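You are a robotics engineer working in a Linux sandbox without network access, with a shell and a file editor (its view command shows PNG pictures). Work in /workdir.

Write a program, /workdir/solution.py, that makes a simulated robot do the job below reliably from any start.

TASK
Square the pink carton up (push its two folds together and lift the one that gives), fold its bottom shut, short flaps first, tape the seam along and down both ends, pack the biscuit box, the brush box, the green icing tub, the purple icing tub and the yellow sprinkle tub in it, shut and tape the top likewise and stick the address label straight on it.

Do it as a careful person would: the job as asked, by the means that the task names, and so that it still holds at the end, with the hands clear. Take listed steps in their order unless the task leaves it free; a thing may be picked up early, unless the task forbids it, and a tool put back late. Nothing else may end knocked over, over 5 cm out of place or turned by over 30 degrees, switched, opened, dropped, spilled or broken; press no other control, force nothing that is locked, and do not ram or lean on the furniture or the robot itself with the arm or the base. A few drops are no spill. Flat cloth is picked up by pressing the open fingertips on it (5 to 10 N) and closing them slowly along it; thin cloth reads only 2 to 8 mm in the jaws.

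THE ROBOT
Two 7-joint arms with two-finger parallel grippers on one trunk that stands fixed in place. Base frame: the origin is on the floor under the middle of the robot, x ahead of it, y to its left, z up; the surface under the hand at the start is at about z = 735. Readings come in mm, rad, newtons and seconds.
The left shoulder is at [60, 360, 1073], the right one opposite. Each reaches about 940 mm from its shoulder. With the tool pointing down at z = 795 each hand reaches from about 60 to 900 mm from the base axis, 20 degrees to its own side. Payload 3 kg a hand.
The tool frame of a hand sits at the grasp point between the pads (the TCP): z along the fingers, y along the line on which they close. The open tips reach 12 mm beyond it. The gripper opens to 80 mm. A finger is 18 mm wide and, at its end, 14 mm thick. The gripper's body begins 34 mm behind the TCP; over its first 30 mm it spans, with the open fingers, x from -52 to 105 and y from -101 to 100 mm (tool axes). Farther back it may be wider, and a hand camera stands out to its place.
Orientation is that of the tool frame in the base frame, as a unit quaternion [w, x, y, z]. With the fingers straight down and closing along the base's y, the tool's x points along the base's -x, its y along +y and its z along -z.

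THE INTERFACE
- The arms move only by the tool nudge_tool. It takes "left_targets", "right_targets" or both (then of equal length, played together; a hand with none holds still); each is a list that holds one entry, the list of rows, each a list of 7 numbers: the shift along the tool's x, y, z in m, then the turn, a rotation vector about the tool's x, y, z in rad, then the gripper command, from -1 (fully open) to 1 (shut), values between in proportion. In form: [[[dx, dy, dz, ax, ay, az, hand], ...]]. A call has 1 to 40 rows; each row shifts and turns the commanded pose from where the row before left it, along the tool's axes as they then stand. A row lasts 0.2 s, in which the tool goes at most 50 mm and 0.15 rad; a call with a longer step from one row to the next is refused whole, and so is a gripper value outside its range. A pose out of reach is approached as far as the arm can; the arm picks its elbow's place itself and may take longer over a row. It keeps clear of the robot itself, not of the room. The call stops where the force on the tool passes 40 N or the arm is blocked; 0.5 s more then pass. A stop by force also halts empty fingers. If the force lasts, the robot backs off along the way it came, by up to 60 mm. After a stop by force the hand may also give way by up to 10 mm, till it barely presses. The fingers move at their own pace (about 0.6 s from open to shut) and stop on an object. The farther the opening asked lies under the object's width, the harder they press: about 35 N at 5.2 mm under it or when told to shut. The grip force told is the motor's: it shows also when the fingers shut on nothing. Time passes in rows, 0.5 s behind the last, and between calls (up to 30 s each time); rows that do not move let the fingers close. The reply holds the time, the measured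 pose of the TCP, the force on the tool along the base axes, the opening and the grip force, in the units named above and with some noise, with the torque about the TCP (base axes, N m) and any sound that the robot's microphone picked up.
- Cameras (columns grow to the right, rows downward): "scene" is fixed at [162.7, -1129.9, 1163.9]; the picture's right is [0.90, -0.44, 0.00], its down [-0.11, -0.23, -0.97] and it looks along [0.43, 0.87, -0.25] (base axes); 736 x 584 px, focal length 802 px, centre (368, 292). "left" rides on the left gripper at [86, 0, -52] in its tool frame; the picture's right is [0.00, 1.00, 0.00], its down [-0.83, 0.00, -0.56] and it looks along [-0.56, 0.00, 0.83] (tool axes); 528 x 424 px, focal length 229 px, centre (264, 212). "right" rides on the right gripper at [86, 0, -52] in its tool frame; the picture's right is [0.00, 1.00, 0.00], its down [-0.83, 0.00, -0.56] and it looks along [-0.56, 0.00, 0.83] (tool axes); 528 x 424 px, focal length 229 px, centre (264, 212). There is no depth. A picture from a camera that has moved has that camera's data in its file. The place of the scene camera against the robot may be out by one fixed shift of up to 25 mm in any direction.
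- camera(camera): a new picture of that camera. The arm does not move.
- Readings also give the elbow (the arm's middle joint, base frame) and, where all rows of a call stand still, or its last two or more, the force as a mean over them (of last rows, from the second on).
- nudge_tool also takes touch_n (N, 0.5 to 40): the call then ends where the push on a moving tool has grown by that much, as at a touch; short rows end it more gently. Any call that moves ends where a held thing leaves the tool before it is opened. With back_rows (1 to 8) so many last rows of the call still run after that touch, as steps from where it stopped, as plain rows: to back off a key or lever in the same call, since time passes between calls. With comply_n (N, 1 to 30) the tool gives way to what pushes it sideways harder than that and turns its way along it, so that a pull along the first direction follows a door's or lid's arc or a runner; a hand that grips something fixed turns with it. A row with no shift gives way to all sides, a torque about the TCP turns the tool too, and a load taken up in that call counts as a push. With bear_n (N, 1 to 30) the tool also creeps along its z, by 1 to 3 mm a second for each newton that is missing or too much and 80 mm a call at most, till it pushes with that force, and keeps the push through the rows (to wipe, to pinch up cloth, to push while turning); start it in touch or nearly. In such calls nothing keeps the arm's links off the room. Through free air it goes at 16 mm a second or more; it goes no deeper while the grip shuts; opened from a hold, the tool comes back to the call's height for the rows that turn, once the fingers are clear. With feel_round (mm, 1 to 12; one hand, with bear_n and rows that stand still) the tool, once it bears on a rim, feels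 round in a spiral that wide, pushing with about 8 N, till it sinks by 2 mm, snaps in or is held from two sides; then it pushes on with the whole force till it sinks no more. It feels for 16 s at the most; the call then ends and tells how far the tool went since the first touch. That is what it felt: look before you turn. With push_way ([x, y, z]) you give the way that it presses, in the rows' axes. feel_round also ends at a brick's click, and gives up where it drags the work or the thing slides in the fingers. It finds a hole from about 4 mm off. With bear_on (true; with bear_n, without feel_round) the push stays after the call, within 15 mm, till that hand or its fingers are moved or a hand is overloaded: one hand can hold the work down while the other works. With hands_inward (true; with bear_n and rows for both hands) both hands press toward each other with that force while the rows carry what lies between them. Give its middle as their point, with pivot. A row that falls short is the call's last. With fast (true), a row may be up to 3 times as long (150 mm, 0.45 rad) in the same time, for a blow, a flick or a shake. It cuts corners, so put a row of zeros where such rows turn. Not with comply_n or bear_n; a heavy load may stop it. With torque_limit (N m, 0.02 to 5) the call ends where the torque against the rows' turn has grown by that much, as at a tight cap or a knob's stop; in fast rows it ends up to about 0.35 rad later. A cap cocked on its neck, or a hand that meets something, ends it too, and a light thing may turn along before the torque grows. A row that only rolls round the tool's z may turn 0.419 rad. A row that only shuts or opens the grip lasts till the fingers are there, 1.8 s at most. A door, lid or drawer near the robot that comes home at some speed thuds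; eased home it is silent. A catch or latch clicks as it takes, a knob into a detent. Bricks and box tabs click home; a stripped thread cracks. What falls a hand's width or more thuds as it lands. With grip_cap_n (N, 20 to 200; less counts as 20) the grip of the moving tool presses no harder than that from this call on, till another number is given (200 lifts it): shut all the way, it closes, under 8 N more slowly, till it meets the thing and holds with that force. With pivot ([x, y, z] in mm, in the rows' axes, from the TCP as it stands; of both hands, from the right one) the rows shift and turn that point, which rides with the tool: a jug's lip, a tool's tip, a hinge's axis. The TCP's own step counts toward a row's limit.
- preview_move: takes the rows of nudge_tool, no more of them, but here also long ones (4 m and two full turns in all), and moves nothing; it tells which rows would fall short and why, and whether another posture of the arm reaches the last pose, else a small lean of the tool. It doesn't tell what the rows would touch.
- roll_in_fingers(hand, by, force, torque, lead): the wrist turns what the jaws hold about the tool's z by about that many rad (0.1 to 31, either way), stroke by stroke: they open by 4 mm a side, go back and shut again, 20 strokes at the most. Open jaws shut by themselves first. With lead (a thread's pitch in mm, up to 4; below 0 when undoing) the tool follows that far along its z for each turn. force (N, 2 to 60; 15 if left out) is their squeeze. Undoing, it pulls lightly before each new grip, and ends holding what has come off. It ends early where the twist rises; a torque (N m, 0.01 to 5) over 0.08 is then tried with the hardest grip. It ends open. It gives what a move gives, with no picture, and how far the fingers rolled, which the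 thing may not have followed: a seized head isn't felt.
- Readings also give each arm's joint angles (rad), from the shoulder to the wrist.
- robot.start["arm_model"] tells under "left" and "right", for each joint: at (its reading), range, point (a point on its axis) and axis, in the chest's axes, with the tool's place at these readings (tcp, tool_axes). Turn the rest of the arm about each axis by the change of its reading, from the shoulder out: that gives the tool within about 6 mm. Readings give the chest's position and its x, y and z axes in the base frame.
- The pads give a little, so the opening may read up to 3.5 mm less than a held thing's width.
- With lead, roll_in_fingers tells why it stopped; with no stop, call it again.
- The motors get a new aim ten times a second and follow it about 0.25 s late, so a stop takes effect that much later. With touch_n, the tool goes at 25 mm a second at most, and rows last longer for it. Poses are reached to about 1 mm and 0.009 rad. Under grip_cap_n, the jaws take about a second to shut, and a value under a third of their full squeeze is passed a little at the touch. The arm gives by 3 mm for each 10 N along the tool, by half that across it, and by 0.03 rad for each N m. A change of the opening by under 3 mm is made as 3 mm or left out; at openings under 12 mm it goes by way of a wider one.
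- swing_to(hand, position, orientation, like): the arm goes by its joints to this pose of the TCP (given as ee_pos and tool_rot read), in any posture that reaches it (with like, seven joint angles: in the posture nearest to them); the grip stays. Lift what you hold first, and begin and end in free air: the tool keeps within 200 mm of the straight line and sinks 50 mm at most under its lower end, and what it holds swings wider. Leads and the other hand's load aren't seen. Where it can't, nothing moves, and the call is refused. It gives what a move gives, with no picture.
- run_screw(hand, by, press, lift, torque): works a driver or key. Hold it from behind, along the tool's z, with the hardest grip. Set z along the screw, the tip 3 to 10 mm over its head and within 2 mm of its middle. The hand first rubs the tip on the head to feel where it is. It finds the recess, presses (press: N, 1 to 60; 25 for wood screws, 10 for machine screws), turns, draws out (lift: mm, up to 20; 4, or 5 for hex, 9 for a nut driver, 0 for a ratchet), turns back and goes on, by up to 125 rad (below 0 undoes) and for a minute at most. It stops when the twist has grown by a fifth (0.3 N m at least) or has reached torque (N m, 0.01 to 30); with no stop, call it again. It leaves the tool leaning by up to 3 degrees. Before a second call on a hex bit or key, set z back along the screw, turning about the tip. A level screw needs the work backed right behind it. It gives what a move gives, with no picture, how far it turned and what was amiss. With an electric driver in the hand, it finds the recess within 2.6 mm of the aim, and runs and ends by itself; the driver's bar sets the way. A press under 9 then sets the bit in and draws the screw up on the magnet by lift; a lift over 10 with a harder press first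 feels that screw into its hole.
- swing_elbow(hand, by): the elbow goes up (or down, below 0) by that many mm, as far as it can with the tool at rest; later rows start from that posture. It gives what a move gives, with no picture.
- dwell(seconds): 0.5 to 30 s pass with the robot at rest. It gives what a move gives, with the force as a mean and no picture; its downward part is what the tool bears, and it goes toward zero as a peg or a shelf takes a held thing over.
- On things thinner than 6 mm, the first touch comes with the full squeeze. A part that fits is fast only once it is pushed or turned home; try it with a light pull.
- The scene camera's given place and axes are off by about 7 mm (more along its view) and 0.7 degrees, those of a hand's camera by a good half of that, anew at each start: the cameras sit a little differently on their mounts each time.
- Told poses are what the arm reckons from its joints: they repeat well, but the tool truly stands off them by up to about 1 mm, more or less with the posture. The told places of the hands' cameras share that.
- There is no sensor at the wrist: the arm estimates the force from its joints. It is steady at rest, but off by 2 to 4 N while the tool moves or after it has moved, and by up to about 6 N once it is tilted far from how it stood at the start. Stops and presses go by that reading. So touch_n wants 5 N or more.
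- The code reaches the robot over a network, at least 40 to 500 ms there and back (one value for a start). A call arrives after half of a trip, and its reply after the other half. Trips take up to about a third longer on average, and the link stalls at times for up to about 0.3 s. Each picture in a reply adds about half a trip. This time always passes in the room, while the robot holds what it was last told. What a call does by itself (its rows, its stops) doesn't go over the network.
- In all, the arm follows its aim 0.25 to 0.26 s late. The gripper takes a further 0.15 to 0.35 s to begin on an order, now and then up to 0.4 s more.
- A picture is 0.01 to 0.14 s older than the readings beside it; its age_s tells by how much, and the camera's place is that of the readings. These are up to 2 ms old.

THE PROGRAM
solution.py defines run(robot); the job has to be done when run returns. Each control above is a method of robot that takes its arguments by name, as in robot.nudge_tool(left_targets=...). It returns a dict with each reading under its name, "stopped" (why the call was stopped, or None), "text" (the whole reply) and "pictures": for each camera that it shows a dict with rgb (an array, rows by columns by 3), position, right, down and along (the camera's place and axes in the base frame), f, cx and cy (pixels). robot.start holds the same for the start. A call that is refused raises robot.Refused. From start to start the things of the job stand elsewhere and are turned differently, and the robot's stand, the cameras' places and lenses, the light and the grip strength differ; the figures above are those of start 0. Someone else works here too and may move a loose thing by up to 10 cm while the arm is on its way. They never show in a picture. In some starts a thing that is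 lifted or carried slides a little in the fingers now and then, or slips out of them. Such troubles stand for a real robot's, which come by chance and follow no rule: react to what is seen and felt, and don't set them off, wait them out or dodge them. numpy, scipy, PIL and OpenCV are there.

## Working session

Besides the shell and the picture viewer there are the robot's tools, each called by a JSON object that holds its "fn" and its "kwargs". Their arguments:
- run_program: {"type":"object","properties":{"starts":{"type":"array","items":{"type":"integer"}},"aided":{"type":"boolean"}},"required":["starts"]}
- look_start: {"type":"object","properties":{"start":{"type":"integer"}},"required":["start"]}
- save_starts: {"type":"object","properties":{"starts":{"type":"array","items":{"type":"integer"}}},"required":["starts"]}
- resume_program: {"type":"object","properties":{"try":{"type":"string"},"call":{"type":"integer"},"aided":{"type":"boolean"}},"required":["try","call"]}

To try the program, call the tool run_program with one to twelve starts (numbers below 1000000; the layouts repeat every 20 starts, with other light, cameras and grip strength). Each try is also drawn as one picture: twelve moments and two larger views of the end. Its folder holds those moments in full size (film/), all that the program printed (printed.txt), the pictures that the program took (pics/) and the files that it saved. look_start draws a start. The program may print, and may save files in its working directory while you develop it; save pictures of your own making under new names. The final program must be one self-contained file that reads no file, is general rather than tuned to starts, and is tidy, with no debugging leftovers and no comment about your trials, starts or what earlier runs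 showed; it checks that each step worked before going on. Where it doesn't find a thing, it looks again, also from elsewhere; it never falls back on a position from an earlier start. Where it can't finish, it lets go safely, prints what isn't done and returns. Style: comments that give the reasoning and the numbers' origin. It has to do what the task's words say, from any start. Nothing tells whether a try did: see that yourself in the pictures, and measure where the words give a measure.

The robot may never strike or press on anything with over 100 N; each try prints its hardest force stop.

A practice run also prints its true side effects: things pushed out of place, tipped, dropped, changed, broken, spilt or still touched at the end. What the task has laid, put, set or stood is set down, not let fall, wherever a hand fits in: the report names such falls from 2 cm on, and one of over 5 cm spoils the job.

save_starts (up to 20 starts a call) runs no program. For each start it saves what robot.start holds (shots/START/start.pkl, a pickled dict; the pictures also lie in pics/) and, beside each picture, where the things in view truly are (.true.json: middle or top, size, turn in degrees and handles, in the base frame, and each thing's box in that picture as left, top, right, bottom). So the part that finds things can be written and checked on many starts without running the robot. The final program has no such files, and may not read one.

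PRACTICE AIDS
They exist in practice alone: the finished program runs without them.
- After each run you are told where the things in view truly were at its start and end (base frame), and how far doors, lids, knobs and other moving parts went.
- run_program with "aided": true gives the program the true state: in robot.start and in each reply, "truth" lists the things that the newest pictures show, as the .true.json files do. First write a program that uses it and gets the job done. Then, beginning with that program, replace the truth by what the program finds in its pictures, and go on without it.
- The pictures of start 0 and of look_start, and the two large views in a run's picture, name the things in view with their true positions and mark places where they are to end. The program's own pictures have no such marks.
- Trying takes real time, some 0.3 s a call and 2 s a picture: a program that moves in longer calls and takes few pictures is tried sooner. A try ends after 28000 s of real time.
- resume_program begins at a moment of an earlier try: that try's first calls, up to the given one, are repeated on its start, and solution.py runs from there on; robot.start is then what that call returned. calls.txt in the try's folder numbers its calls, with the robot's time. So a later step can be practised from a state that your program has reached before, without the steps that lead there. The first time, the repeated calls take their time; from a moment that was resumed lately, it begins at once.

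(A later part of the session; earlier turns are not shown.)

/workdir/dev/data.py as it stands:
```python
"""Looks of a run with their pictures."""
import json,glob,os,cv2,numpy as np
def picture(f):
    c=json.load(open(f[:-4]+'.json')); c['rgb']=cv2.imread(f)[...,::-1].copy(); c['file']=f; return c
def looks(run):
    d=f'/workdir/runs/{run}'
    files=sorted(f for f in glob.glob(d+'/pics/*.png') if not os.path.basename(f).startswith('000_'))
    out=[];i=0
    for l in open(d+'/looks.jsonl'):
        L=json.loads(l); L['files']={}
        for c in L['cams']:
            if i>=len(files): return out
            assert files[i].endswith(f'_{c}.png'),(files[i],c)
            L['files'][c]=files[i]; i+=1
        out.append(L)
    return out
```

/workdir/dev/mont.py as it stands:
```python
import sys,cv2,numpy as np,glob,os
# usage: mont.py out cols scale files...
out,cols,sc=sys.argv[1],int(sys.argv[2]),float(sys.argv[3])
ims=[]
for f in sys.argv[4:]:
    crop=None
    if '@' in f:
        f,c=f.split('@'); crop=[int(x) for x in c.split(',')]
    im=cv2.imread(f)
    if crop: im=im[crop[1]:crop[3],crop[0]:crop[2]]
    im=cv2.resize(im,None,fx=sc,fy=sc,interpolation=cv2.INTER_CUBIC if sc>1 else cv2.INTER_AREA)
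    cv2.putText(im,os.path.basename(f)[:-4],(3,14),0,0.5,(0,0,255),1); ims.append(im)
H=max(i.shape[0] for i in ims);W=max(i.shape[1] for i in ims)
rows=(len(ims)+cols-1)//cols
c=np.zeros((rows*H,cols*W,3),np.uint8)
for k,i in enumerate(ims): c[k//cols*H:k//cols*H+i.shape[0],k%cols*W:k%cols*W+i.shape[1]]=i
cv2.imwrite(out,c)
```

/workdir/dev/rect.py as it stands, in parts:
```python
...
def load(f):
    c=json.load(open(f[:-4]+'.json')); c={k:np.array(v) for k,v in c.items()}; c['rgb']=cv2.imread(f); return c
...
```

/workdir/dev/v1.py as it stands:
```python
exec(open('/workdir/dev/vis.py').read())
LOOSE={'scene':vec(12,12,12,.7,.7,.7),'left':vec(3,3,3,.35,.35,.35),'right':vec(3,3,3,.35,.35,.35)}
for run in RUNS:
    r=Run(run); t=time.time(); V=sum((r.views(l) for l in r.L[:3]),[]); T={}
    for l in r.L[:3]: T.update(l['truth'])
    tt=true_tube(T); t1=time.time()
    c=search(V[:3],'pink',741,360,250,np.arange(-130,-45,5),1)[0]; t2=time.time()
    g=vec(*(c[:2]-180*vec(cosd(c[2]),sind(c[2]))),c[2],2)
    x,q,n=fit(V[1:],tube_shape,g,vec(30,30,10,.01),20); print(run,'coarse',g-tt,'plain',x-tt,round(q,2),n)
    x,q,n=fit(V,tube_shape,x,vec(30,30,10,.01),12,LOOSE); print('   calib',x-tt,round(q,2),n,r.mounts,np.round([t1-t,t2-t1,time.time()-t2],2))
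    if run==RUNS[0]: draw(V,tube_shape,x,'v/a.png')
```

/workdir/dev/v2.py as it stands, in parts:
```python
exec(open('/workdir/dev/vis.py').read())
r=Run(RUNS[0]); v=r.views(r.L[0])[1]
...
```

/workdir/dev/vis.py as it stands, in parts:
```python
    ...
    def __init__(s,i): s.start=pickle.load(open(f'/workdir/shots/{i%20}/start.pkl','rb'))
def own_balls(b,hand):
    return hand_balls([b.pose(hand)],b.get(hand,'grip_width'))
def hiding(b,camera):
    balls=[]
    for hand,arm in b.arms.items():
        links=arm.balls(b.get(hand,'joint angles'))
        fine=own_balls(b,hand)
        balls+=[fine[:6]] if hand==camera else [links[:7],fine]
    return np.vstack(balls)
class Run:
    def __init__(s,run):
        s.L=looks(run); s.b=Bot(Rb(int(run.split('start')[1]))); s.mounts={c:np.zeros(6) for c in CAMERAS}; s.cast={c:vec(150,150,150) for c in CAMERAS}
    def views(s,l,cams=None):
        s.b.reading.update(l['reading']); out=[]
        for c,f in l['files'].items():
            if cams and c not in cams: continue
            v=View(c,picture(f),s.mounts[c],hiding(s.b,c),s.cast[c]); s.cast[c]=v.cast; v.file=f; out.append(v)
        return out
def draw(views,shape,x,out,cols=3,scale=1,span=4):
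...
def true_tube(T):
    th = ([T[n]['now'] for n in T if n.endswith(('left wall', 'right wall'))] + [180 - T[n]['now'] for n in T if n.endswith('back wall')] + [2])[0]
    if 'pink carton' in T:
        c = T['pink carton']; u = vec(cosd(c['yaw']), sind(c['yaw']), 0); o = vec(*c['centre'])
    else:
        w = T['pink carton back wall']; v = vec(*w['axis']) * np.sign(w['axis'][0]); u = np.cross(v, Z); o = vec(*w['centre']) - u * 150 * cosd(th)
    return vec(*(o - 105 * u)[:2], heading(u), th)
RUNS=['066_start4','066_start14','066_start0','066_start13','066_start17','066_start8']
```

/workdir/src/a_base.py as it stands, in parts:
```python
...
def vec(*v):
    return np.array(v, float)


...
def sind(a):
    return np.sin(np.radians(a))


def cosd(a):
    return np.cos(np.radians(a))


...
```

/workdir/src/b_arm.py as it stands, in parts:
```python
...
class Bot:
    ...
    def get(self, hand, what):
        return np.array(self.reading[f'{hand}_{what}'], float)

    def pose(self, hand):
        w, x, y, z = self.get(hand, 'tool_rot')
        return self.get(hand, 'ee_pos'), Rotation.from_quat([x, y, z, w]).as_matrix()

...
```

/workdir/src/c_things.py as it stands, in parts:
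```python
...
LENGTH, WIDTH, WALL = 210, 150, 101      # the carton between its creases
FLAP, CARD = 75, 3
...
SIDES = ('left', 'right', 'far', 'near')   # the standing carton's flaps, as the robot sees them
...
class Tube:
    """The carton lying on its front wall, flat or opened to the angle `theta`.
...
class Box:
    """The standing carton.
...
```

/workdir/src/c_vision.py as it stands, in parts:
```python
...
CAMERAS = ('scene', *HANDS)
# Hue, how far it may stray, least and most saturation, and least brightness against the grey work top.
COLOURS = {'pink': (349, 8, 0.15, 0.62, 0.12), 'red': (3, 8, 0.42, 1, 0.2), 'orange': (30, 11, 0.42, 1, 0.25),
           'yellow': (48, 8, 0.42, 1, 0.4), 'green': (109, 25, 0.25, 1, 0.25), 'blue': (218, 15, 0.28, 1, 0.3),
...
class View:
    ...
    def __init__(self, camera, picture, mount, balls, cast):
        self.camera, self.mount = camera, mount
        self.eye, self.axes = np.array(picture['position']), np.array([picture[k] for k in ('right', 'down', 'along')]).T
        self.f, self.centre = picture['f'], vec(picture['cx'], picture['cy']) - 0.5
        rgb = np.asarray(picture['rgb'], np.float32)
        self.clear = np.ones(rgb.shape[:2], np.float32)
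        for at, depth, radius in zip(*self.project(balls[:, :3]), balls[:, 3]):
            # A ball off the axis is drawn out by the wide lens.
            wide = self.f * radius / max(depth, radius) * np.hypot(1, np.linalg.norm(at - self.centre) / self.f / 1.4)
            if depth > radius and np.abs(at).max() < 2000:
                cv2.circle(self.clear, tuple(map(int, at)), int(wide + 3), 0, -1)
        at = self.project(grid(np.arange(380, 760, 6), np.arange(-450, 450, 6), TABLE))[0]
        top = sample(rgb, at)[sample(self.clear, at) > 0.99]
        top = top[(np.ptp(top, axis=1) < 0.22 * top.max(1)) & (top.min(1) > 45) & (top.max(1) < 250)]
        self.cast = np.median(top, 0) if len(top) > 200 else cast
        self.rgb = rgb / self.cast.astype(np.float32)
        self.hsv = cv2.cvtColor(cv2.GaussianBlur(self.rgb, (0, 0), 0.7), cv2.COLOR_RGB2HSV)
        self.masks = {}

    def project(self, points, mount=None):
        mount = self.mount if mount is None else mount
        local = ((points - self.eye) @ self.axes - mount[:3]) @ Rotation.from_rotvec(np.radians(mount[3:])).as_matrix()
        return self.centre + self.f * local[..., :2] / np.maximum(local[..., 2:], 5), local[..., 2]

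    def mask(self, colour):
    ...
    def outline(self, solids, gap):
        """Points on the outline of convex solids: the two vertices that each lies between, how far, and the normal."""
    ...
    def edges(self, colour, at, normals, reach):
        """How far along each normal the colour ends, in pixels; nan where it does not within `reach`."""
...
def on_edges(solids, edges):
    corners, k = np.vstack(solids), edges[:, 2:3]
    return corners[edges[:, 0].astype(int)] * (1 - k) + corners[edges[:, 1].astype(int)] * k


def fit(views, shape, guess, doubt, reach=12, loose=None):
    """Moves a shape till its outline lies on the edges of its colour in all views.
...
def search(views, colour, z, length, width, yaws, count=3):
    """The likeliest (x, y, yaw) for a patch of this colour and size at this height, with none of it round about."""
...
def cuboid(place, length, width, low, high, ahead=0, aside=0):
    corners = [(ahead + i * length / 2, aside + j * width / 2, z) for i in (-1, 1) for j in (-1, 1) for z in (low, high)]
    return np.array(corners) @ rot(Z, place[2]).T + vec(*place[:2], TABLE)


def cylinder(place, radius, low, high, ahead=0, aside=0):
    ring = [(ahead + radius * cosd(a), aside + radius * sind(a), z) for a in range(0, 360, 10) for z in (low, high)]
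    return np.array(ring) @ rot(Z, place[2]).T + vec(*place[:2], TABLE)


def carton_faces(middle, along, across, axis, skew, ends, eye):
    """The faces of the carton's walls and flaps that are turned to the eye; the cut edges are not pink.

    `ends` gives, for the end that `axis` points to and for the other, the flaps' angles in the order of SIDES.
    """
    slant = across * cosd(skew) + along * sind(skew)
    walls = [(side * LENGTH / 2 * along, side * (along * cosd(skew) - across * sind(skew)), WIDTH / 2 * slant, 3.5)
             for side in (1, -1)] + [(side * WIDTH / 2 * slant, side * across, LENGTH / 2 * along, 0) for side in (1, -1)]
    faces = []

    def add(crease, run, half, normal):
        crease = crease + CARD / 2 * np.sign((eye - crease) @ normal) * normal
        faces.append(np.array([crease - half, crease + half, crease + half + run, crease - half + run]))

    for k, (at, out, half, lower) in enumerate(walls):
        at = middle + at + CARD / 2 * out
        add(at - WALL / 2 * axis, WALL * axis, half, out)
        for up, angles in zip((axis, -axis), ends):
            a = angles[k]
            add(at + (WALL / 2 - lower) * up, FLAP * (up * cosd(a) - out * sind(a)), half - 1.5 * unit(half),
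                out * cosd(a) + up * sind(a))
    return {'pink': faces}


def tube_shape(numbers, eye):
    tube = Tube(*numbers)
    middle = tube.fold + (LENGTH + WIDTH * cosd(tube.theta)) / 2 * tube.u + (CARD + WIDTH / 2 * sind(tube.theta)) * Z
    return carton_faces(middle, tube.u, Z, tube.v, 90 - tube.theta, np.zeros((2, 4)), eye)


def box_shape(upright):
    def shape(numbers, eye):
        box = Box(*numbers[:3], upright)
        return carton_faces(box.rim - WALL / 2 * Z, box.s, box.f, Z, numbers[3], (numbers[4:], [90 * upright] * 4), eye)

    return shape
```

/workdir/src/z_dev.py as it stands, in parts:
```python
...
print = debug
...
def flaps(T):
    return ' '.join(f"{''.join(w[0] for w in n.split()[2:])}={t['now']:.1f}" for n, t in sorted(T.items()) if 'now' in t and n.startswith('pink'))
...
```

View /workdir/v/a.png

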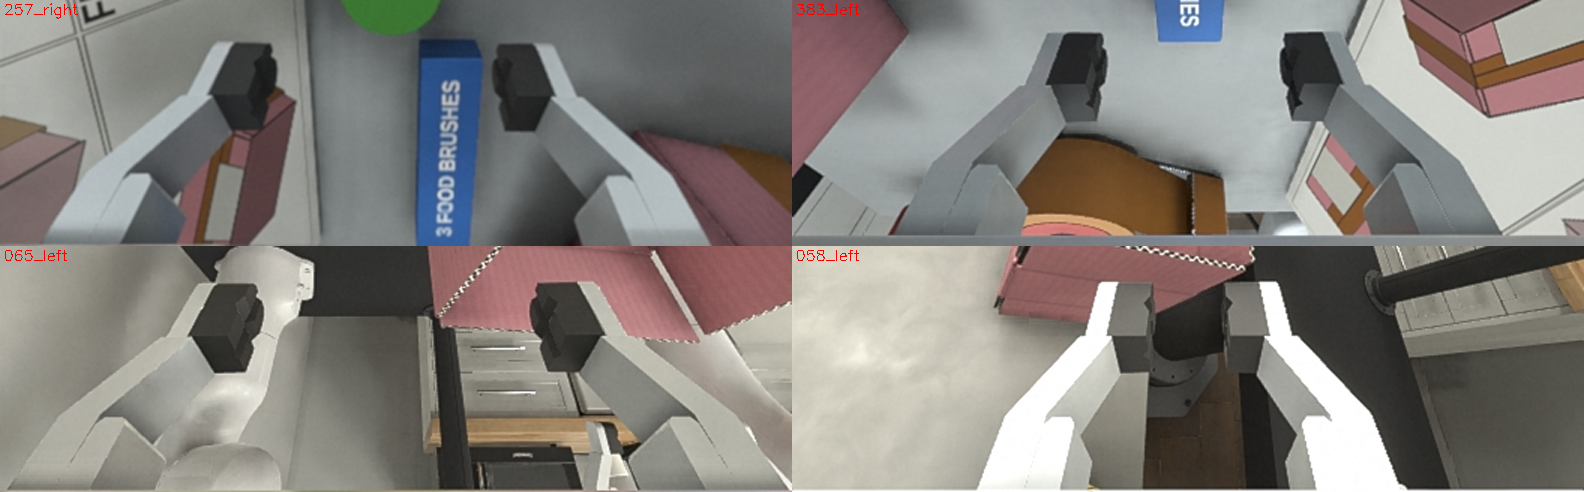

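```bash
cd /workdir; python3 - <<'E'
import re
s=open('src/c_vision.py').read()
s=s.replace("'pink': (349, 8, 0.15, 0.62, 0.12)","'pink': (343, 15, 0.11, 0.62, 0.12)")
s=s.replace("""        self.clear = np.ones(rgb.shape[:2], np.float32)
""","""        self.clear = np.ones(rgb.shape[:2], np.float32)
        self.clear[int(self.centre[1] + 0.78 * self.f):] = 0           # the gripper's body, in a hand's picture
""")
open('src/c_vision.py','w').write(s)
s=open('dev/vis.py').read()
a=s.index('def own_balls'); b=s.index('class Run')
s=s[:a]+'''def hiding(b,camera):
    balls=[]
    for hand,arm in b.arms.items():
        (p,R),half=b.pose(hand),b.get(hand,'grip_width')/2
        fingers=np.array([[0,side*(half+y),z,r] for side in (1,-1) for y,z,r in ((6,5,11),(8,-5,12),(13,-15,13),(20,-25,14),(26,-33,14))])
        balls.append(np.c_[p+fingers[:,:3]@R.T,fingers[:,3]])
        if hand!=camera: balls.append(np.delete(arm.balls(b.get(hand,'joint angles')),(7,8),0))
    return np.vstack(balls)
'''+s[b:]+'''
LOOSE={'scene':vec(12,12,12,.7,.7,.7),'left':vec(3,3,3,.35,.35,.35),'right':vec(3,3,3,.35,.35,.35)}
def calibrated(run):
    r=Run(run); V=sum((r.views(l) for l in r.L[:3]),[]); T={}
    for l in r.L[:3]: T.update(l['truth'])
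    c=search(V[:3],'pink',741,360,250,np.arange(-130,-45,5),1)[0]
    g=vec(*(c[:2]-180*vec(cosd(c[2]),sind(c[2]))),c[2],2)
    x,q,n=fit(V[1:],tube_shape,g,vec(30,30,10,.01),20)
    x,q,n=fit(V,tube_shape,x,vec(30,30,10,.01),20,LOOSE); r.V,r.T,r.flat=V,T,x
    return r
def true_box(T):
    if 'pink carton' not in T: return None
    c = T['pink carton']; a = vec(cosd(c['yaw']), sind(c['yaw']), 0)
    th = [T[n]['now'] for n in T if n.endswith(('left wall', 'right wall'))] + [180 - T[n]['now'] for n in T if n.endswith('back wall')] + [np.nan]
    up = c['centre'][2] < 845; t0=90 if np.isnan(th[0]) else th[0]
    n = np.cross(Z, a) * (-1 if up else 1)
    C = vec(*c['centre']) + n * (1.5 + 75 * sind(t0)) + a * 75 * cosd(t0)
    box = Box(C[0], C[1], c['yaw'], up)
    skew=(90-th[0])*np.sign((a@box.s)*(n@box.f))
    for name, t in T.items():
        if name.endswith('top flap' if up else 'bottom flap'):
            d = vec(*t['pivot']) - box.rim
            k = ('left' if d @ box.s > 0 else 'right') if abs(d @ box.s) > 50 else ('far' if d @ box.f > 0 else 'near')
            box.flaps[k] = t['now']
    return up,vec(*C[:2],box.yaw,skew,*(box.flaps.get(k,np.nan) for k in SIDES)),c['tilt']
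'''
open('dev/vis.py','w').write(s)
E
cat > dev/v3.py <<'E'
exec(open('/workdir/dev/vis.py').read())
rng=np.random.default_rng(0)
SOFT={'scene':vec(3,3,3,.15,.15,.15)}
for run in sys.argv[1:]:
    r=calibrated(run); print(run,r.flat-true_tube(r.T),r.mounts); last=np.zeros(8)
    for l in r.L[3:]:
        if l['kind']=='tube':
            V=r.views(l); tt=true_tube(l['truth']); x,q,n=fit(V,tube_shape,tt+rng.normal(0,1,4)*[5,5,2,4*(tt[3]>5)],vec(30,30,10,20),20); print(l['n'],'tube',x-tt,'th',tt[3],round(q,2),n)
        if l['kind']=='box':
            tb=true_box(l['truth'])
            if tb is None: continue
            up,t,tilt=tb; g=np.where(np.isnan(t),last,t); last=g; V=r.views(l)
            if 'seal' in l['step'] and l['reading']['right_grip_force']>5: V=V[:2]
            x,q,n=fit(V,box_shape(up),g+rng.normal(0,1,8)*[5,5,2,1,6,6,6,6],vec(30,30,10,3,15,15,15,15),20,SOFT)
            print(l['n'],l['step'],(x-t)[:4],(x-t)[4:].round(),'true',t[3:].round(),tilt,round(q,2),n)
            if l['n'] in (66,) and run=='066_start4': draw(V,box_shape(up),x,'v/a.png',3,1.2)
    print(r.mounts)
E
python3 dev/v3.py 066_start4 066_start14
```

```text
066_start4 [-1.3  0.5  0.7  0. ] {'scene': array([ 2.5, 18. ,  4.9, -0.3,  0.1,  0.8]), 'left': array([-0.5, -4.5,  4.3, -0.4, -0.2,  0.4]), 'right': array([-2.1, -0.2, -1. , -0.1, -0. , -0.1])}
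16 tube [0.  0.5 0.2 0. ] th 2.0 0.88 376
22 tube [-1.2  1.6  0.6 -0.3] th 2.0 0.78 428
34 tube [ 1.5  4.5 -1.3 -2.2] th 89.2 0.59 284
37 tube [ 1.5  4.4 -1.3 -2.2] th 89.2 0.59 284
43 tube [ 1.5 -5.   0.2  0. ] th 89.2 0.59 267
51 stand [ 1.8 -3.7  0.1 -0.3] [-0.  7. -5. -2.] true [-0. -0. -0.  0.  0.] 90 0.79 431
57 splay [1.1 3.1 0.6 0.7] [-1.  5.  6.  4.] true [-5.  2. -0.  0.  0.] 90 0.71 371
66 short [ 2.  -0.9  0.2  0. ] [ 6.  6. -2. -2.] true [ -3.   1.  -0. -51. -51.] 90 0.84 435
76 long [0.5 1.  1.  1.7] [13.  9. -2. -2.] true [ -2.  92.  92. -51. -51.] 90 0.76 443
85 seal [ 1.2 -0.4  0.6  0.8] [ 3.  4.  0. -0.] true [-2. 91. 92. 43. 43.] 90 0.84 342
106 seal [  8.5 -18.1  -0.5   1.5] [ 2. -2. 12.  8.] true [-3. 91. 92. 90. 90.] 90 0.69 179
138 seal [ 10.5 -11.6   0.    0.4] [ 6. -4.  3.  2.] true [-3. 91. 92. 90. 90.] 90 0.66 150
145 seal [-1.  -0.1  0.3  1. ] [ 1. -3. -1.  1.] true [-3. 91. 92. 90. 90.] 90 0.6 222
180 seal [ 0.2 -1.7 -0.2  1.1] [-8. 10.  7.  1.] true [-2. 91. 92. 90. 90.] 90 0.78 352
186 turn [ 0.2 -1.6 -0.2  0.7] [ 1. -6.  4.  1.] true [-2. 91. 92. 90. 90.] 90 0.79 360
192 turn [ 1.2 -0.1  0.6 -1.1] [ 5. -5. -1. -1.] true [-2. 91. 92. 90. 90.] 90 0.76 329
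201 turn [ 0.3 -2.4  0.2  0.1] [-3. -1.  0.  0.] true [ 2. -0. -0. -0.  1.] 90 0.72 317
206 splay long [2.1 1.8 0.4 2. ] [7. 6. 9. 1.] true [ 2.  0. -0. -0.  1.] 90 0.66 358
216 splay short [-0.1  0.9  0.3 -0.8] [ 9. -8. -4. -3.] true [  2.   0.  -0. -70. -71.] 90 0.76 360
223 splay short [-0.4  0.9  0.4 -0.1] [-3. -3. -4. -3.] true [  2. -72. -71. -70. -70.] 90 0.77 403
237 pack [ 1.2 -3.4  0.2 -0.1] [-4. -8. -6. -5.] true [  2. -72. -71. -70. -70.] 90 0.72 303
259 pack [-2.5 -0.8  0.6 -0.8] [-4. -4. -4. -6.] true [  2. -72. -71. -70. -70.] 90 0.73 310
281 pack [-0.8  4.2  1.  -1.4] [-5. -9. -3. -3.] true [  2. -72. -71. -70. -70.] 90 0.67 296
303 pack [-1.9  0.6  0.6 -0.1] [-3. -6. -4. -4.] true [  2. -72. -71. -70. -70.] 90 0.72 340
325 pack [-0.6 -3.3  0.3 -0.3] [ -2. -11.  -3.  -2.] true [  2. -72. -71. -70. -70.] 90 0.73 320
339 pack [-0.2 -1.2  0.3 -0.7] [-5. nan -5. -7.] true [  2. -72.  nan -70. -70.] 90 0.79 298
345 pack [-1.8 -1.3  0.3 -1.3] [-5.  9. -4. -8.] true [  2. -71. -71. -70. -70.] 90 0.8 311
351 top short [ 2.2  3.2  0.5 -0.8] [-4. -3. -3. -3.] true [  2. -71. -71. -70. -70.] 90 0.72 248
362 top long [-0.5  0.2  1.8  0.8] [-2.  8. -4. -2.] true [  2.  94.  94. -70. -70.] 90 0.59 328
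371 top seal [-1.3 -0.5  0.2  0.6] [-6. -1.  1. -0.] true [ 2. 94. 94. 32. 34.] 90 0.8 356
392 top seal [ 10.9 -18.7  -0.9   3.2] [-2.  8.  7.  0.] true [ 2. 94. 94. 90. 90.] 90 0.51 139
423 top seal [ 5.  -0.3  1.3 -0.6] [ 6. 10.  4.  3.] true [ 2. 93. 94. 90. 90.] 90 0.81 183
430 top seal [-0.3 -6.8 -0.9  4.6] [ 8. -2.  5.  1.] true [ 2. 93. 94. 90. 90.] 90 0.42 140
463 top seal [-2.  -1.2  0.5  0.2] [-9. -9.  3.  3.] true [ 2. 93. 94. 90. 90.] 90 0.78 418
{'scene': array([-3. , 17.8, 13.4, -0.3,  0.1,  0.6]), 'left': array([-0.5, -4.5,  4.3, -0.4, -0.2,  0.4]), 'right': array([-2.1, -0.2, -1. , -0.1, -0. , -0.1])}
066_start14 [ 0.5 -0.   0.2  0. ] {'scene': array([ 5.2,  9.3, 11.9, -0.2,  0.1,  0.5]), 'left': array([-1.7,  0.6,  1.9, -0.1, -0.2,  0.3]), 'right': array([ 2. , -3.7,  1.6,  0.3,  0.1, -0.1])}
16 tube [ 0.7  0.4 -0.1  1.1] th 2.0 0.84 378
22 tube [-0.2  0.5  0.1  0.2] th 2.0 0.78 437
34 tube [ 1.8  1.3 -1.1 -1.2] th 88.9 0.75 351
37 tube [ 1.8  1.3 -1.1 -1.2] th 88.9 0.74 349
43 tube [-1.7 -1.8  0.2  1.3] th 88.9 0.64 301
51 stand [ 0.5 -1.6 -0.5 -0.1] [-0.  2.  0. -0.] true [-1. -0. -0.  0.  0.] 90 0.9 413
57 splay [ 1.2 -0.9  0.   2. ] [1. 1. 0. 0.] true [-1. -0. -0.  0.  0.] 90 0.88 454
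66 short [ 0.2 -0.5  0.1 -0. ] [ 5.  3. -1.  0.] true [ -1.  -0.  -0. -50. -51.] 90 0.87 416
76 long [-0.1 -1.7  0.2  1. ] [ 8.  5. -1. -0.] true [ -1.  91.  92. -50. -51.] 90 0.83 460
85 seal [ 0.6  0.5  0.1 -1.1] [ 0. -4. -1.  1.] true [-2. 90. 92. 45. 43.] 90 0.77 310
106 seal [ 8.2 -6.7  0.2  0.1] [-6. -6. -4.  6.] true [-2. 90. 92. 90. 90.] 90 0.76 194
138 seal [ 2.7  1.   0.6 -0.1] [ 5. -6.  2.  1.] true [-3. 90. 92. 90. 90.] 90 0.88 195
145 seal [-0.3  1.   0.7  0.2] [ 4. -5.  3.  2.] true [-3. 90. 92. 90. 90.] 90 0.84 312
179 seal [ 0.3  0.4 -0.3 -0.3] [-8. -6.  2.  2.] true [-2. 90. 92. 90. 90.] 90 0.73 337
185 turn [ 0.   0.1 -0.4 -0.1] [9. 4. 1. 2.] true [-2. 90. 92. 90. 90.] 90 0.73 325
191 turn [0.7 0.2 0.4 0.6] [-7. -6.  1.  0.] true [-2. 90. 92. 90. 90.] 90 0.77 357
200 turn [-0.4 -0.2 -0.  -0.1] [-0.  1.  0.  0.] true [ 2. -0.  0.  0.  1.] 90 0.83 354
205 splay long [ 0.1  0.2 -0.3  1. ] [ 1.  3. -0.  2.] true [ 2. -0.  1.  0.  1.] 90 0.63 306
215 splay short [ 0.3 -0.4 -0.7  0.9] [-38. -10.  -3.  -2.] true [  2.  -0.   1. -69. -71.] 90 0.77 355
222 splay short [-0.9 -0.2  0.2  0.4] [-3. -3. -2. -1.] true [  2. -70. -72. -69. -71.] 90 0.9 452
236 pack [-0.2 -1.2  0.5 -0.2] [-4. -4. -5. -3.] true [  2. -70. -72. -69. -71.] 90 0.82 312
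258 pack [-1.7 -1.3  0.3  0.8] [-4. -3. -3. -6.] true [  2. -70. -72. -69. -71.] 90 0.79 315
272 pack [-0.7 -0.8 -0.2  1.3] [-5. -4. -3. -2.] true [  2. -70. -72. -69. -71.] 90 0.82 319
278 pack [ 0.3 -0.5  0.7 -0.7] [-4. -3. -4. -2.] true [  2. -70. -72. -69. -71.] 90 0.83 286
284 pack [-1.3 -0.5  0.6 -1.9] [nan -3. -2. -1.] true [  2.  nan -72. -69. -71.] 90 0.8 275
290 pack [-1.5  1.9  1.3 -1. ] [ -2. -13.  -1.  -0.] true [  2. -70. -72. -69. -71.] 90 0.8 267
304 pack [-0.9  0.4  0.9 -0.6] [-4. -7. -6. -5.] true [  2. -70. -72. -69. -71.] 90 0.73 282
326 pack [-0.8 -0.5  1.4 -1.9] [-3. -3. -3. -2.] true [  2. -70. -72. -69. -71.] 90 0.48 219
340 pack [-0.5 -1.7  1.  -0.9] [-3. -3. -4. -2.] true [  2. -70. -72. -69. -71.] 90 0.66 238
346 pack [-0.  -1.1  0.4 -1. ] [-3. -2. -4. -2.] true [  2. -70. -72. -69. -71.] 90 0.68 249
360 pack [-2.1  0.9  0.8 -0.2] [-2. -1. -8. -3.] true [  2. -70. -72. -69. -71.] 90 0.85 348
374 pack [-1.4 -1.1  1.  -1.5] [-3. -4. -1. -2.] true [  2. -70. -72. -69. -71.] 90 0.85 301
380 pack [-2.2 -1.4  0.2 -0.6] [-1. -1. -0. -0.] true [  2. -70. -72. -69. -71.] 90 0.8 287
386 pack [ 1.2 -0.2  0.  -0.7] [-3. 17. -4. -2.] true [  2. -70. -72. -69. -71.] 90 0.79 308
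392 pack [ 0.7 -0.5  0.8 -0.3] [-3. nan -3. -2.] true [  2. -70.  nan -69. -71.] 90 0.79 292
398 top short [-0.5 -1.4  1.7 -1.8] [-3. -3. -3. -3.] true [  2. -70. -72. -69. -71.] 90 0.7 205
409 top long [-1.5  1.   0.6  1.5] [ 5. -3. -3. -1.] true [  2.  95.  95. -69. -71.] 90 0.73 397
418 top seal [-0.5 -4.   0.2 -0.1] [-11.  11.   1.   0.] true [ 2. 95. 95. 32. 37.] 90 0.73 336
439 top seal [ -2.2 -11.7   0.4  -0.2] [-2.  2.  8.  5.] true [ 2. 95. 95. 90. 90.] 90 0.58 137
473 top seal [ 3.4 -1.9  0.1  0.6] [4. 1. 4. 3.] true [ 2. 95. 95. 90. 90.] 90 0.83 175
480 top seal [-1.   2.9 -0.3 -1.5] [-9. -6.  6.  3.] true [ 2. 95. 95. 90. 90.] 90 0.67 212
514 top seal [-1.8 -2.1 -0.  -1.6] [-19. -18.   1.   3.] true [ 2. 95. 95. 90. 90.] 90 0.69 347
{'scene': array([ 1.8, 14.8, 16. ,  0.1,  0.1,  0.3]), 'left': array([-1.7,  0.6,  1.9, -0.1, -0.2,  0.3]), 'right': array([ 2. , -3.7,  1.6,  0.3,  0.1, -0.1])}
```

View /workdir/v/a.png

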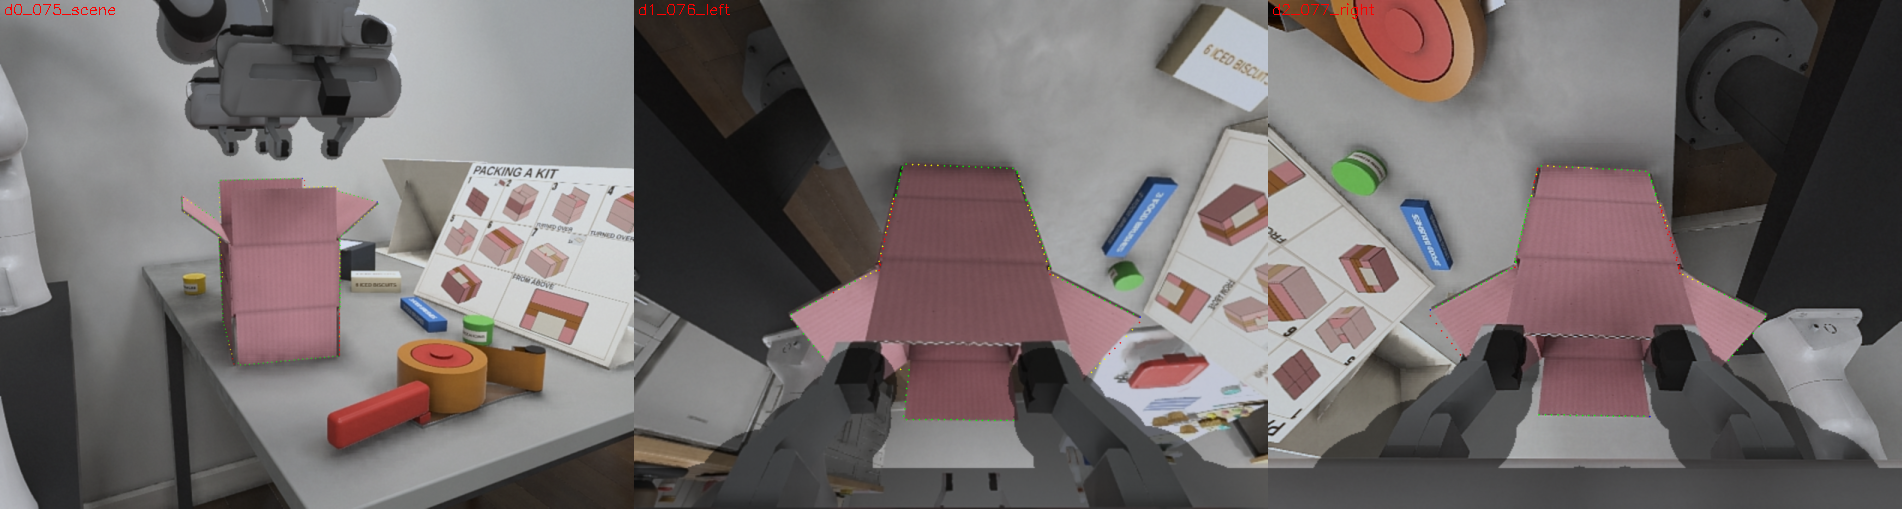

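```bash
cd /workdir; cat > dev/v4.py <<'E'
exec(open('/workdir/dev/vis.py').read())
from scipy.optimize import least_squares
import scipy.sparse as sp
NAMES='ext_s ext_l gap_s gap_l len_s len_l inset lower halfwall zup zdown thick'.split()
D0=vec(0,0,1.5,1.5,75,75,0,3.5,50.5,0,0,1.5)
def faces(D,middle, along, across, axis, skew, ends, eye):
    slant = across * cosd(skew) + along * sind(skew)
    walls = [(side * LENGTH / 2 * along, side * (along * cosd(skew) - across * sind(skew)), WIDTH / 2 * slant, 0) for side in (1, -1)] + [(side * WIDTH / 2 * slant, side * across, LENGTH / 2 * along, 1) for side in (1, -1)]
    F = []
    def add(crease, run, half, normal):
        crease = crease + D[11] * np.sign((eye - crease) @ normal) * normal
        F.append(np.array([crease - half, crease + half, crease + half + run, crease - half + run]))
    for k, (at, out, half, lg) in enumerate(walls):
        at = middle + at + CARD / 2 * out; u=half/np.linalg.norm(half)
        add(at - D[8] * axis, 2*D[8] * axis, half+D[lg]*u, out)
        for up, angles in zip((axis, -axis), ends):
            a = angles[k]; n=out * cosd(a) + up * sind(a)
            add(at + (D[8] - D[7]*(1-lg)) * up + D[6]*(n-out), D[4+lg] * (up * cosd(a) - out * sind(a)), half - D[2+lg] * u, n)
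    return F
def shape(D,kind,x,eye):
    if kind=='tube':
        tube = Tube(*x)
        middle = tube.fold + (LENGTH + WIDTH * cosd(tube.theta)) / 2 * tube.u + (CARD + WIDTH / 2 * sind(tube.theta)) * Z
        return faces(D,middle, tube.u, Z, tube.v, 90 - tube.theta, np.zeros((2, 4)), eye)
    box = Box(*x[:3], kind)
    return faces(D,box.rim - (WALL / 2-D[9 if kind else 10]) * Z, box.s, box.f, Z, x[3], (x[4:], [90 * kind] * 4), eye)
obs=[];M=[]
for ri,run in enumerate(RUNS[:4]):
    r=calibrated(run); M.append(np.concatenate([r.mounts[c] for c in CAMERAS])); k=0
    for l in r.L:
        if l['kind'] in('survey','tube'): kind='tube'; t=true_tube(r.T if l['kind']=='survey' else l['truth'])
        elif l['kind']=='box' and true_box(l['truth']) and l['reading']['right_grip_force']<5 and l['reading']['left_grip_force']<5: kind,t,_=true_box(l['truth']); kind=bool(kind)
        else: continue
        if np.isnan(t).any(): continue
        if l['step']=='pack':
            k+=1
            if k>1: continue
        V=r.views(l)
        for v in V: v.mask('pink'); v.hsv=None
        obs.append([ri,kind,t,V,t.copy()])
print(len(obs)); D=D0.copy(); M=np.array(M); M0=np.zeros_like(M); sM=np.concatenate([LOOSE[c] for c in CAMERAS])
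nD=len(D); N=nD+M.size+3*len(obs)
for span in (7,4,4,3,3):
    H=np.zeros((N,N)); g=np.zeros(N); res=[]
    for oi,(ri,kind,t,V,x) in enumerate(obs):
        for v in V:
            ci=CAMERAS.index(v.camera); v.mount=M[ri,6*ci:6*ci+6]
            e,at=v.outline(shape(D,kind,x,v.eye),4)
            if not len(e): continue
            d=v.edges('pink',at,e[:,3:],span); ok=np.isfinite(d); e,d=e[ok],d[ok]
            def pl(z): return np.sum(v.project(on_edges(shape(z[:nD],kind,np.r_[z[nD+6:],x[3:]],v.eye),e),z[nD:nD+6])[0]*e[:,3:],1)
            z=np.r_[D,v.mount,x[:3]]; h=pl(z); J=np.array([(pl(z+0.01*s)-h)/0.01 for s in np.eye(len(z))]).T
            w=0.25/(1+(d/(span*0.4))**2)**2; idx=np.r_[np.arange(nD),nD+18*ri+6*ci+np.arange(6),nD+M.size+3*oi+np.arange(3)]
            H[np.ix_(idx,idx)]+=J.T*w@J; g[idx]+=J.T*w@d; res.append(d)
    sig=np.r_[np.full(nD,3.),np.tile(sM,len(M)),np.tile([.7,.7,.4],len(obs))]
    pri=np.r_[D0-D,(M0-M).ravel(),np.concatenate([(o[2]-o[4])[:3] for o in obs])]
    mv=np.linalg.solve(H+np.diag(sig**-2),g+pri/sig**2); D+=mv[:nD]; M+=mv[nD:nD+M.size].reshape(M.shape)
    for oi,o in enumerate(obs): o[4][:3]+=mv[nD+M.size+3*oi:][:3]
    res=np.concatenate(res); print(span,np.round(np.median(abs(res)),2),dict(zip(NAMES,D.round(1).tolist())))
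print(M.reshape(-1,6)); np.save('/tmp/M.npy',M)
E
python3 dev/v4.py
```

```text
86
7 1.3 {'ext_s': 2.0, 'ext_l': 2.0, 'gap_s': 1.8, 'gap_l': 1.5, 'len_s': 75.1, 'len_l': 75.4, 'inset': -0.7, 'lower': 3.1, 'halfwall': 51.5, 'zup': -1.8, 'zdown': -0.5, 'thick': 1.1}
4 0.6 {'ext_s': 2.3, 'ext_l': 2.4, 'gap_s': 1.9, 'gap_l': 1.6, 'len_s': 75.0, 'len_l': 75.4, 'inset': -1.0, 'lower': 3.1, 'halfwall': 51.7, 'zup': -2.3, 'zdown': -0.5, 'thick': 1.0}
4 0.51 {'ext_s': 2.5, 'ext_l': 2.5, 'gap_s': 1.9, 'gap_l': 1.7, 'len_s': 74.9, 'len_l': 75.4, 'inset': -1.1, 'lower': 3.2, 'halfwall': 51.9, 'zup': -2.5, 'zdown': -0.6, 'thick': 0.9}
3 0.47 {'ext_s': 2.5, 'ext_l': 2.5, 'gap_s': 1.9, 'gap_l': 1.8, 'len_s': 74.9, 'len_l': 75.3, 'inset': -1.1, 'lower': 3.2, 'halfwall': 51.9, 'zup': -2.7, 'zdown': -0.6, 'thick': 0.9}
3 0.46 {'ext_s': 2.5, 'ext_l': 2.5, 'gap_s': 1.8, 'gap_l': 1.8, 'len_s': 74.9, 'len_l': 75.3, 'inset': -1.1, 'lower': 3.3, 'halfwall': 52.0, 'zup': -2.7, 'zdown': -0.6, 'thick': 0.9}
[[-6.8 13.4  2.1 -0.5  0.5  0.7]
 [-0.1 -1.4  1.8 -0.2 -0.1  0.5]
 [-0.3  3.3 -6.3  0.1 -0.4 -0.2]
 [-0.9 12.   5.9 -0.   0.3  0.2]
 [-0.9  1.   0.8 -0.2 -0.2  0.3]
 [ 3.4 -3.3 -1.1  0.1 -0.  -0.3]
 [ 2.  10.8  9.1 -0.7  1.  -0.8]
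 [ 3.7 -0.6  6.8  0.  -0.  -0. ]
 [-4.2 -1.5 -4.4  0.1 -0.3  0.3]
 [-0.3 15.  25.   0.2 -0.1 -0.2]
 [-1.1 -0.5 -5.5 -0.5  0.1 -0.6]
 [ 1.9 -0.8  0.5  0.3 -0.2  0. ]]
```

```bash
cd /workdir; python3 - <<'E'
s=open('src/c_vision.py').read()
a=s.index('def carton_faces'); b=s.index('def tube_shape')
s=s[:a]+'''def carton_faces(middle, along, across, axis, skew, ends, eye):
    """The faces of the carton's walls and flaps that are turned to the eye; the cut edges are not pink.

    `ends` gives, for the end that `axis` points to and for the other, the flaps' angles in the order of SIDES.
    The small allowances are measured from pictures: walls overlap at the corners, and slots part the flaps.
    """
    slant = across * cosd(skew) + along * sind(skew)
    walls = [(side * LENGTH / 2 * along, side * (along * cosd(skew) - across * sind(skew)), slant, WIDTH / 2, 48.7)
             for side in (1, -1)] + [(side * WIDTH / 2 * slant, side * across, along, LENGTH / 2, 52) for side in (1, -1)]
    faces = []

    def add(crease, run, half, normal):
        crease = crease + np.sign((eye - crease) @ normal) * normal
        faces.append(np.array([crease - half, crease + half, crease + half + run, crease - half + run]))

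    for k, (at, out, way, half, hinge) in enumerate(walls):
        at = middle + at + CARD / 2 * out
        add(at - 52 * axis, 104 * axis, (half + 2.5) * way, out)
        for up, angles in zip((axis, -axis), ends):
            run, normal = up * cosd(angles[k]) - out * sind(angles[k]), out * cosd(angles[k]) + up * sind(angles[k])
            add(at + hinge * up + out - normal, FLAP * run, (half - 1.8) * way, normal)
    return {'pink': faces}


'''+s[b:]
s=s.replace("box.rim - WALL / 2 * Z, box.s","box.rim - (53.2 if upright else 51.1) * Z, box.s")
open('src/c_vision.py','w').write(s)
E
cat > dev/v3.py <<'E'
exec(open('/workdir/dev/vis.py').read())
rng=np.random.default_rng(0); M=np.load('/tmp/M.npy')
for ri,run in enumerate(RUNS[:4]):
    r=calibrated(run); dm=lambda: np.concatenate([r.mounts[c] for c in CAMERAS])-M[ri]
    print(run,r.flat-true_tube(r.T),dm()); last=np.zeros(8); E=[]; first=True
    for l in r.L[3:]:
        if l['kind']=='tube':
            V=r.views(l); tt=true_tube(l['truth']); x,q,n=fit(V,tube_shape,tt+rng.normal(0,1,4)*[5,5,2,4*(tt[3]>5)],vec(30,30,10,20),20,{'scene':vec(4,4,4,.2,.2,.2)} if tt[3]>5 else None); print(l['n'],'tube',x-tt,'th',tt[3],round(q,2),n)
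        if l['kind']=='box':
            tb=true_box(l['truth'])
            if tb is None: continue
            up,t,tilt=tb; g=np.where(np.isnan(t),last,t); last=g; V=r.views(l); gun=l['reading']['right_grip_force']>5 and 'seal' in l['step']
            if gun: V=V[:2]
            shut=np.abs(g[4:]-92)<5
            loose={'scene':vec(4,4,4,.2,.2,.2),'left':vec(1,1,1,.1,.1,.1),'right':vec(1,1,1,.1,.1,.1)} if l['step'] in('stand','splay','short','long') else None
            x,q,n=fit(V,box_shape(up),g+rng.normal(0,1,8)*np.r_[5,5,2,1,6*~shut],np.r_[30,30,10,1.5,np.where(shut,.1,15)],20,loose)
            if gun or abs(x-t)[:2].max()>2 or q<.7: print('  ',l['n'],l['step'],(x-t)[:4],(x-t)[4:].round(),'true',t[:3],round(q,2),n)
            if not gun: E.append(x-t)
    print('  rms',np.sqrt(np.nanmean(np.array(E)**2,0)),dm())
E
python3 dev/v3.py
```

```text
066_start4 [-1.4  0.1  0.7  0. ] [ 8.4  4.8 -3.1  0.2 -0.4  0.   0.5  0.6  0.5  0.1 -0.1 -0.  -1.4 -0.4  2.3  0.1  0.3  0. ]
16 tube [-1.   0.1  0.4  0. ] th 2.0 0.92 407
22 tube [-0.7  0.6  0.6 -0.2] th 2.0 0.93 507
34 tube [ 0.2  0.  -0.   0. ] th 89.2 0.85 397
37 tube [ 0.2  0.2 -0.1 -0. ] th 89.2 0.86 398
43 tube [ 1.4  2.6 -0.   0.5] th 89.2 0.71 359
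   51 stand [2.7 1.4 0.4 0. ] [ 0. -1. -4. -1.] true [450.5   3.9  90. ] 0.87 516
   57 splay [1.6 2.7 0.8 0.6] [0. 2. 1. 1.] true [466.7 -48.5  79. ] 0.88 495
   106 seal [ 0.5  0.4  0.1 -1.1] [ 0.  0. -0. -0.] true [464.9 -46.3  81. ] 0.85 192
   138 seal [1.3 1.6 0.4 0.4] [ 0.  0. -0. -0.] true [464.9 -46.3  81. ] 0.73 163
   145 seal [-0.7  0.1  0.2  0.1] [ 0.  0.  0. -0.] true [466.9 -46.3  81. ] 0.81 344
   281 pack [-0.4  2.4  1.  -1.2] [-1. -2. -2. -1.] true [447.6 -10.5  85. ] 0.78 366
   392 top seal [-0.2 -1.6  1.1  0.8] [ 0.  0. -0. -0.] true [453.5   2.9  87. ] 0.73 166
   423 top seal [ 0.4  1.9  0.4 -2.1] [-0.  0. -0. -0.] true [453.5   3.9  87. ] 0.79 182
   430 top seal [-0.1  0.8  0.6 -0.8] [ 0.  0. -0. -0.] true [453.5   2.9  87. ] 0.8 312
  rms [0.8 1.2 0.5 0.4 0.7 2.5 1.3 0.7] [ 4.8  2.  -0.6  0.2 -0.3 -0.1  0.7  0.2 -0.5  0.2 -0.1 -0.1 -0.8  0.1  0.9  0.   0.3  0. ]
066_start14 [-0.7 -0.2  0.2  0. ] [ 2.9 -2.4 -2.  -0.1 -0.1 -0.1 -0.5  0.3  0.5  0.1 -0.   0.1 -1.5 -0.2  2.   0.1  0.2  0.1]
16 tube [-0.8 -0.1  0.2  0.4] th 2.0 0.93 422
22 tube [-0.6  0.2  0.2 -0.1] th 2.0 0.95 529
34 tube [-0.7 -0.  -0.1  0. ] th 88.9 0.87 391
37 tube [-0.6  0.1 -0.2 -0.1] th 88.9 0.86 392
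43 tube [ 0.1 -0.8  0.2  0.6] th 88.9 0.8 358
   106 seal [ 0.9 -1.1  0.6  0.7] [ 0.  0. -0. -0.] true [435.5 -55.6  92. ] 0.81 180
   138 seal [1.1 1.2 0.5 0. ] [ 0.  0. -0. -0.] true [437.5 -53.4  93. ] 0.89 204
   145 seal [-0.1 -0.2  0.4 -0.4] [ 0.  0. -0. -0.] true [438.5 -53.4  93. ] 0.89 364
   179 seal [ 0.1  2.1  0.5 -0.6] [ 0.  0. -0. -0.] true [439.5 -54.3  93. ] 0.88 374
   326 pack [-0.2  0.5  0.8 -1. ] [-1. -2. -0. -1.] true [ 391.5 -105.1   87. ] 0.44 206
   340 pack [-0.5 -1.   0.7 -0.2] [-1. -1.  0. -0.] true [ 391.5 -105.1   87. ] 0.61 227
   346 pack [-0.4  0.4  0.3 -0.6] [-1. -1. -0. -1.] true [ 343.6 -100.1   90. ] 0.61 233
   439 top seal [-0.5 -5.3  0.5 -1.8] [ 0.  0. -0. -0.] true [434.5 -56.1  87. ] 0.62 143
   473 top seal [ 0.   1.8 -0.1 -0.4] [ 0.  0. -0. -0.] true [433.5 -40.8  86. ] 0.76 161
   480 top seal [-1.3 -0.9 -0.3 -0. ] [ 0.  0. -0. -0.] true [433.5 -40.8  86. ] 0.79 300
  rms [0.7 0.9 0.5 0.5 2.1 3.9 1.1 0.7] [ 1.6 -0.7 -3.5 -0.  -0.1 -0.   0.3 -0.1  0.5  0.1  0.   0.1 -0.5  0.2  0.6  0.   0.2  0.1]
066_start0 [ 0.1 -0.7  0.1  0. ] [ 6.6  8.  -8.2  0.3 -0.2  0.4 -0.3  0.7 -0.1  0.1  0.   0.  -0.6 -0.5  1.2  0.   0.  -0. ]
16 tube [-0.6 -0.1  0.1  0.1] th 2.0 0.93 417
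22 tube [ 0.3 -0.4  0.1 -0.1] th 2.0 0.89 480
34 tube [ 1.1 -1.  -1.   0.2] th 89.3 0.89 423
37 tube [ 1.1 -0.8 -0.9  0.1] th 89.3 0.9 425
43 tube [ 0.8  0.5 -0.3  0.3] th 89.3 0.91 428
   106 seal [ 1.  -0.1  0.7 -0.4] [ 0.  0. -0. -0.] true [519.4 -66.8  79. ] 0.85 181
   138 seal [ 1.6  0.8 -0.1 -0.2] [ 0.  0. -0. -0.] true [519.7 -65.6  80. ] 0.87 163
   145 seal [-0.2 -0.9 -0.4 -0.1] [nan  0. -0.  0.] true [521.7 -65.6  80. ] 0.86 338
  rms [0.7 0.9 0.4 0.4 1.6 1.  0.9 0.6] [ 3.9  3.4 -1.2  0.2 -0.2  0.   0.1  0.1  0.2  0.1  0.   0.  -0.   0.  -0.2 -0.   0.  -0. ]
066_start13 [-1.1  1.3  0.2  0. ] [ 1.1 -2.1 -3.3 -0.2 -0.1  0.2  1.3  1.2  2.   0.3 -0.1 -0.  -1.1 -0.7  2.8  0.   0.3 -0. ]
16 tube [-0.   1.6 -0.2  0.2] th 2.0 0.93 460
22 tube [-0.4  1.1  0.1 -0.6] th 2.0 0.92 514
34 tube [ 0.7  1.  -0.9  0.3] th 89.4 0.8 373
37 tube [ 0.6  1.1 -0.8  0.2] th 89.4 0.79 371
43 tube [-0.1 -6.4 -0.5  1.7] th 89.4 0.95 403
   106 seal [ 0.7 -1.2  0.6  1. ] [ 0.  0. -0. -0.] true [ 423.4 -115.9   90. ] 0.85 244
   138 seal [1.2 1.3 0.1 0.3] [ 0.  0.  0. -0.] true [ 424.5 -114.8   91. ] 0.86 207
   145 seal [-0.7 -0.2 -0.3 -0.8] [ 0.  0. -0. -0.] true [ 426.5 -114.8   91. ] 0.83 361
   190 turn [-0.1  2.2  0.3  0.5] [ 0.  0. -0. -0.] true [ 427.5 -115.8   91. ] 0.71 310
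  rms [0.7 1.  0.3 0.3 1.1 1.6 1.1 0.9] [-0.8 -2.  -1.7 -0.1  0.1  0.   1.5  1.9  1.   0.2 -0.1 -0.  -0.9  0.5  0.9 -0.   0.3 -0. ]
```

```bash
cd /workdir; cat > dev/v5.py <<'E'
exec(open('/workdir/dev/vis.py').read())
M=np.load('/tmp/M.npy')
def gun(x,eye):
    return {'red':[cuboid(x,x[3],x[4],x[5],x[6],x[7]),cylinder(x,x[8],x[9]-1,x[9],x[10],x[11])],'orange':[cylinder(x,x[12],x[13],x[14],x[10],x[11])]}
for ri,run in enumerate(RUNS[:4]):
    r=calibrated(run)
    for k,c in enumerate(CAMERAS): r.mounts[c][:]=M[ri,6*k:6*k+6]
    l=[l for l in r.L if l['kind']=='gun'][0]; V=r.V+r.views(l); t=r.T['red tape gun']
    g=vec(*t['handles'][0][:2],t['yaw'],130,22,12,46,5,37,56,133,27,53,6,54)
    x,q,n=fit(V,gun,g,np.r_[.5,.5,.4,np.full(12,10.)],12); print(x[:3]-g[:3],x[3:],q,n)
    if ri==0: draw([V[0],V[2],V[4],V[6],V[7]],gun,x,'v/a.png')
    for name,col in (('green icing tub','green'),('purple icing tub','purple'),('yellow sprinkle tub','yellow')):
        t=r.T[name]; W=r.V+sum((r.views(l) for l in r.L if l['kind']=='thing '+name),[])
        x,q,n=fit(W,lambda x,eye:{col:[cylinder([*x[:2],0],x[2],x[3],x[4]),cylinder([*x[:2],0],x[5],0,x[3])]},vec(*t['centre'][:2],24,28,36,23),vec(.5,.5,3,3,3,3),7); print('   ',name,x[:2]-t['centre'][:2],x[2:],round(q,2),n)
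E
python3 dev/v5.py
```

```text
[-0.   0.   0.3] [128.4  20.7  15.3  43.4   6.6  34.8  53.7 131.   27.5  53.6   5.   53.9] 0.8092643051771117 594
    green icing tub [ 0.6 -0.2] [23.9 34.  34.4 23.6] 0.84 429
    purple icing tub [-0.1  0.1] [24.  33.5 33.9 23.8] 0.85 302
    yellow sprinkle tub [-0.5 -0.1] [24.1 28.5 34.  23.7] 0.78 243
[ 0.1 -0.5  0. ] [127.5  20.5  15.8  43.5   6.4  35.   53.7 130.5  27.   53.    5.3  54.3] 0.8629943502824858 611
    green icing tub [ 0.4 -0.1] [24.  34.2 34.6 23.5] 0.85 429
    purple icing tub [-0.1 -0.3] [23.9 30.6 33.4 23.3] 0.84 197
    yellow sprinkle tub [-0.1 -0.2] [23.8 28.6 34.  22.9] 0.89 228
[-0.   0.   0.2] [128.   20.6  14.9  43.6   6.2  34.7  54.  130.2  27.6  53.    5.   54.3] 0.8137384412153237 616
    green icing tub [ 0.1 -0.1] [23.8 35.1 34.4 23.5] 0.84 445
    purple icing tub [ 0.1 -0.4] [24.  33.9 34.1 24. ] 0.85 298
    yellow sprinkle tub [ 0.5 -0.3] [24.1 34.3 34.  22.8] 0.95 438
[ 0.  -0.1 -0.2] [128.   20.8  15.2  41.9   6.8  34.9  53.7 130.4  26.5  53.2   5.2  54.6] 0.8225806451612904 612
    green icing tub [0.2 0.4] [24.1 34.4 34.2 23.2] 0.87 449
    purple icing tub [-0.   0.3] [24.  33.5 34.7 23.6] 0.77 266
    yellow sprinkle tub [-0.   0.5] [24.1 33.1 33.8 23.7] 0.9 238
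```

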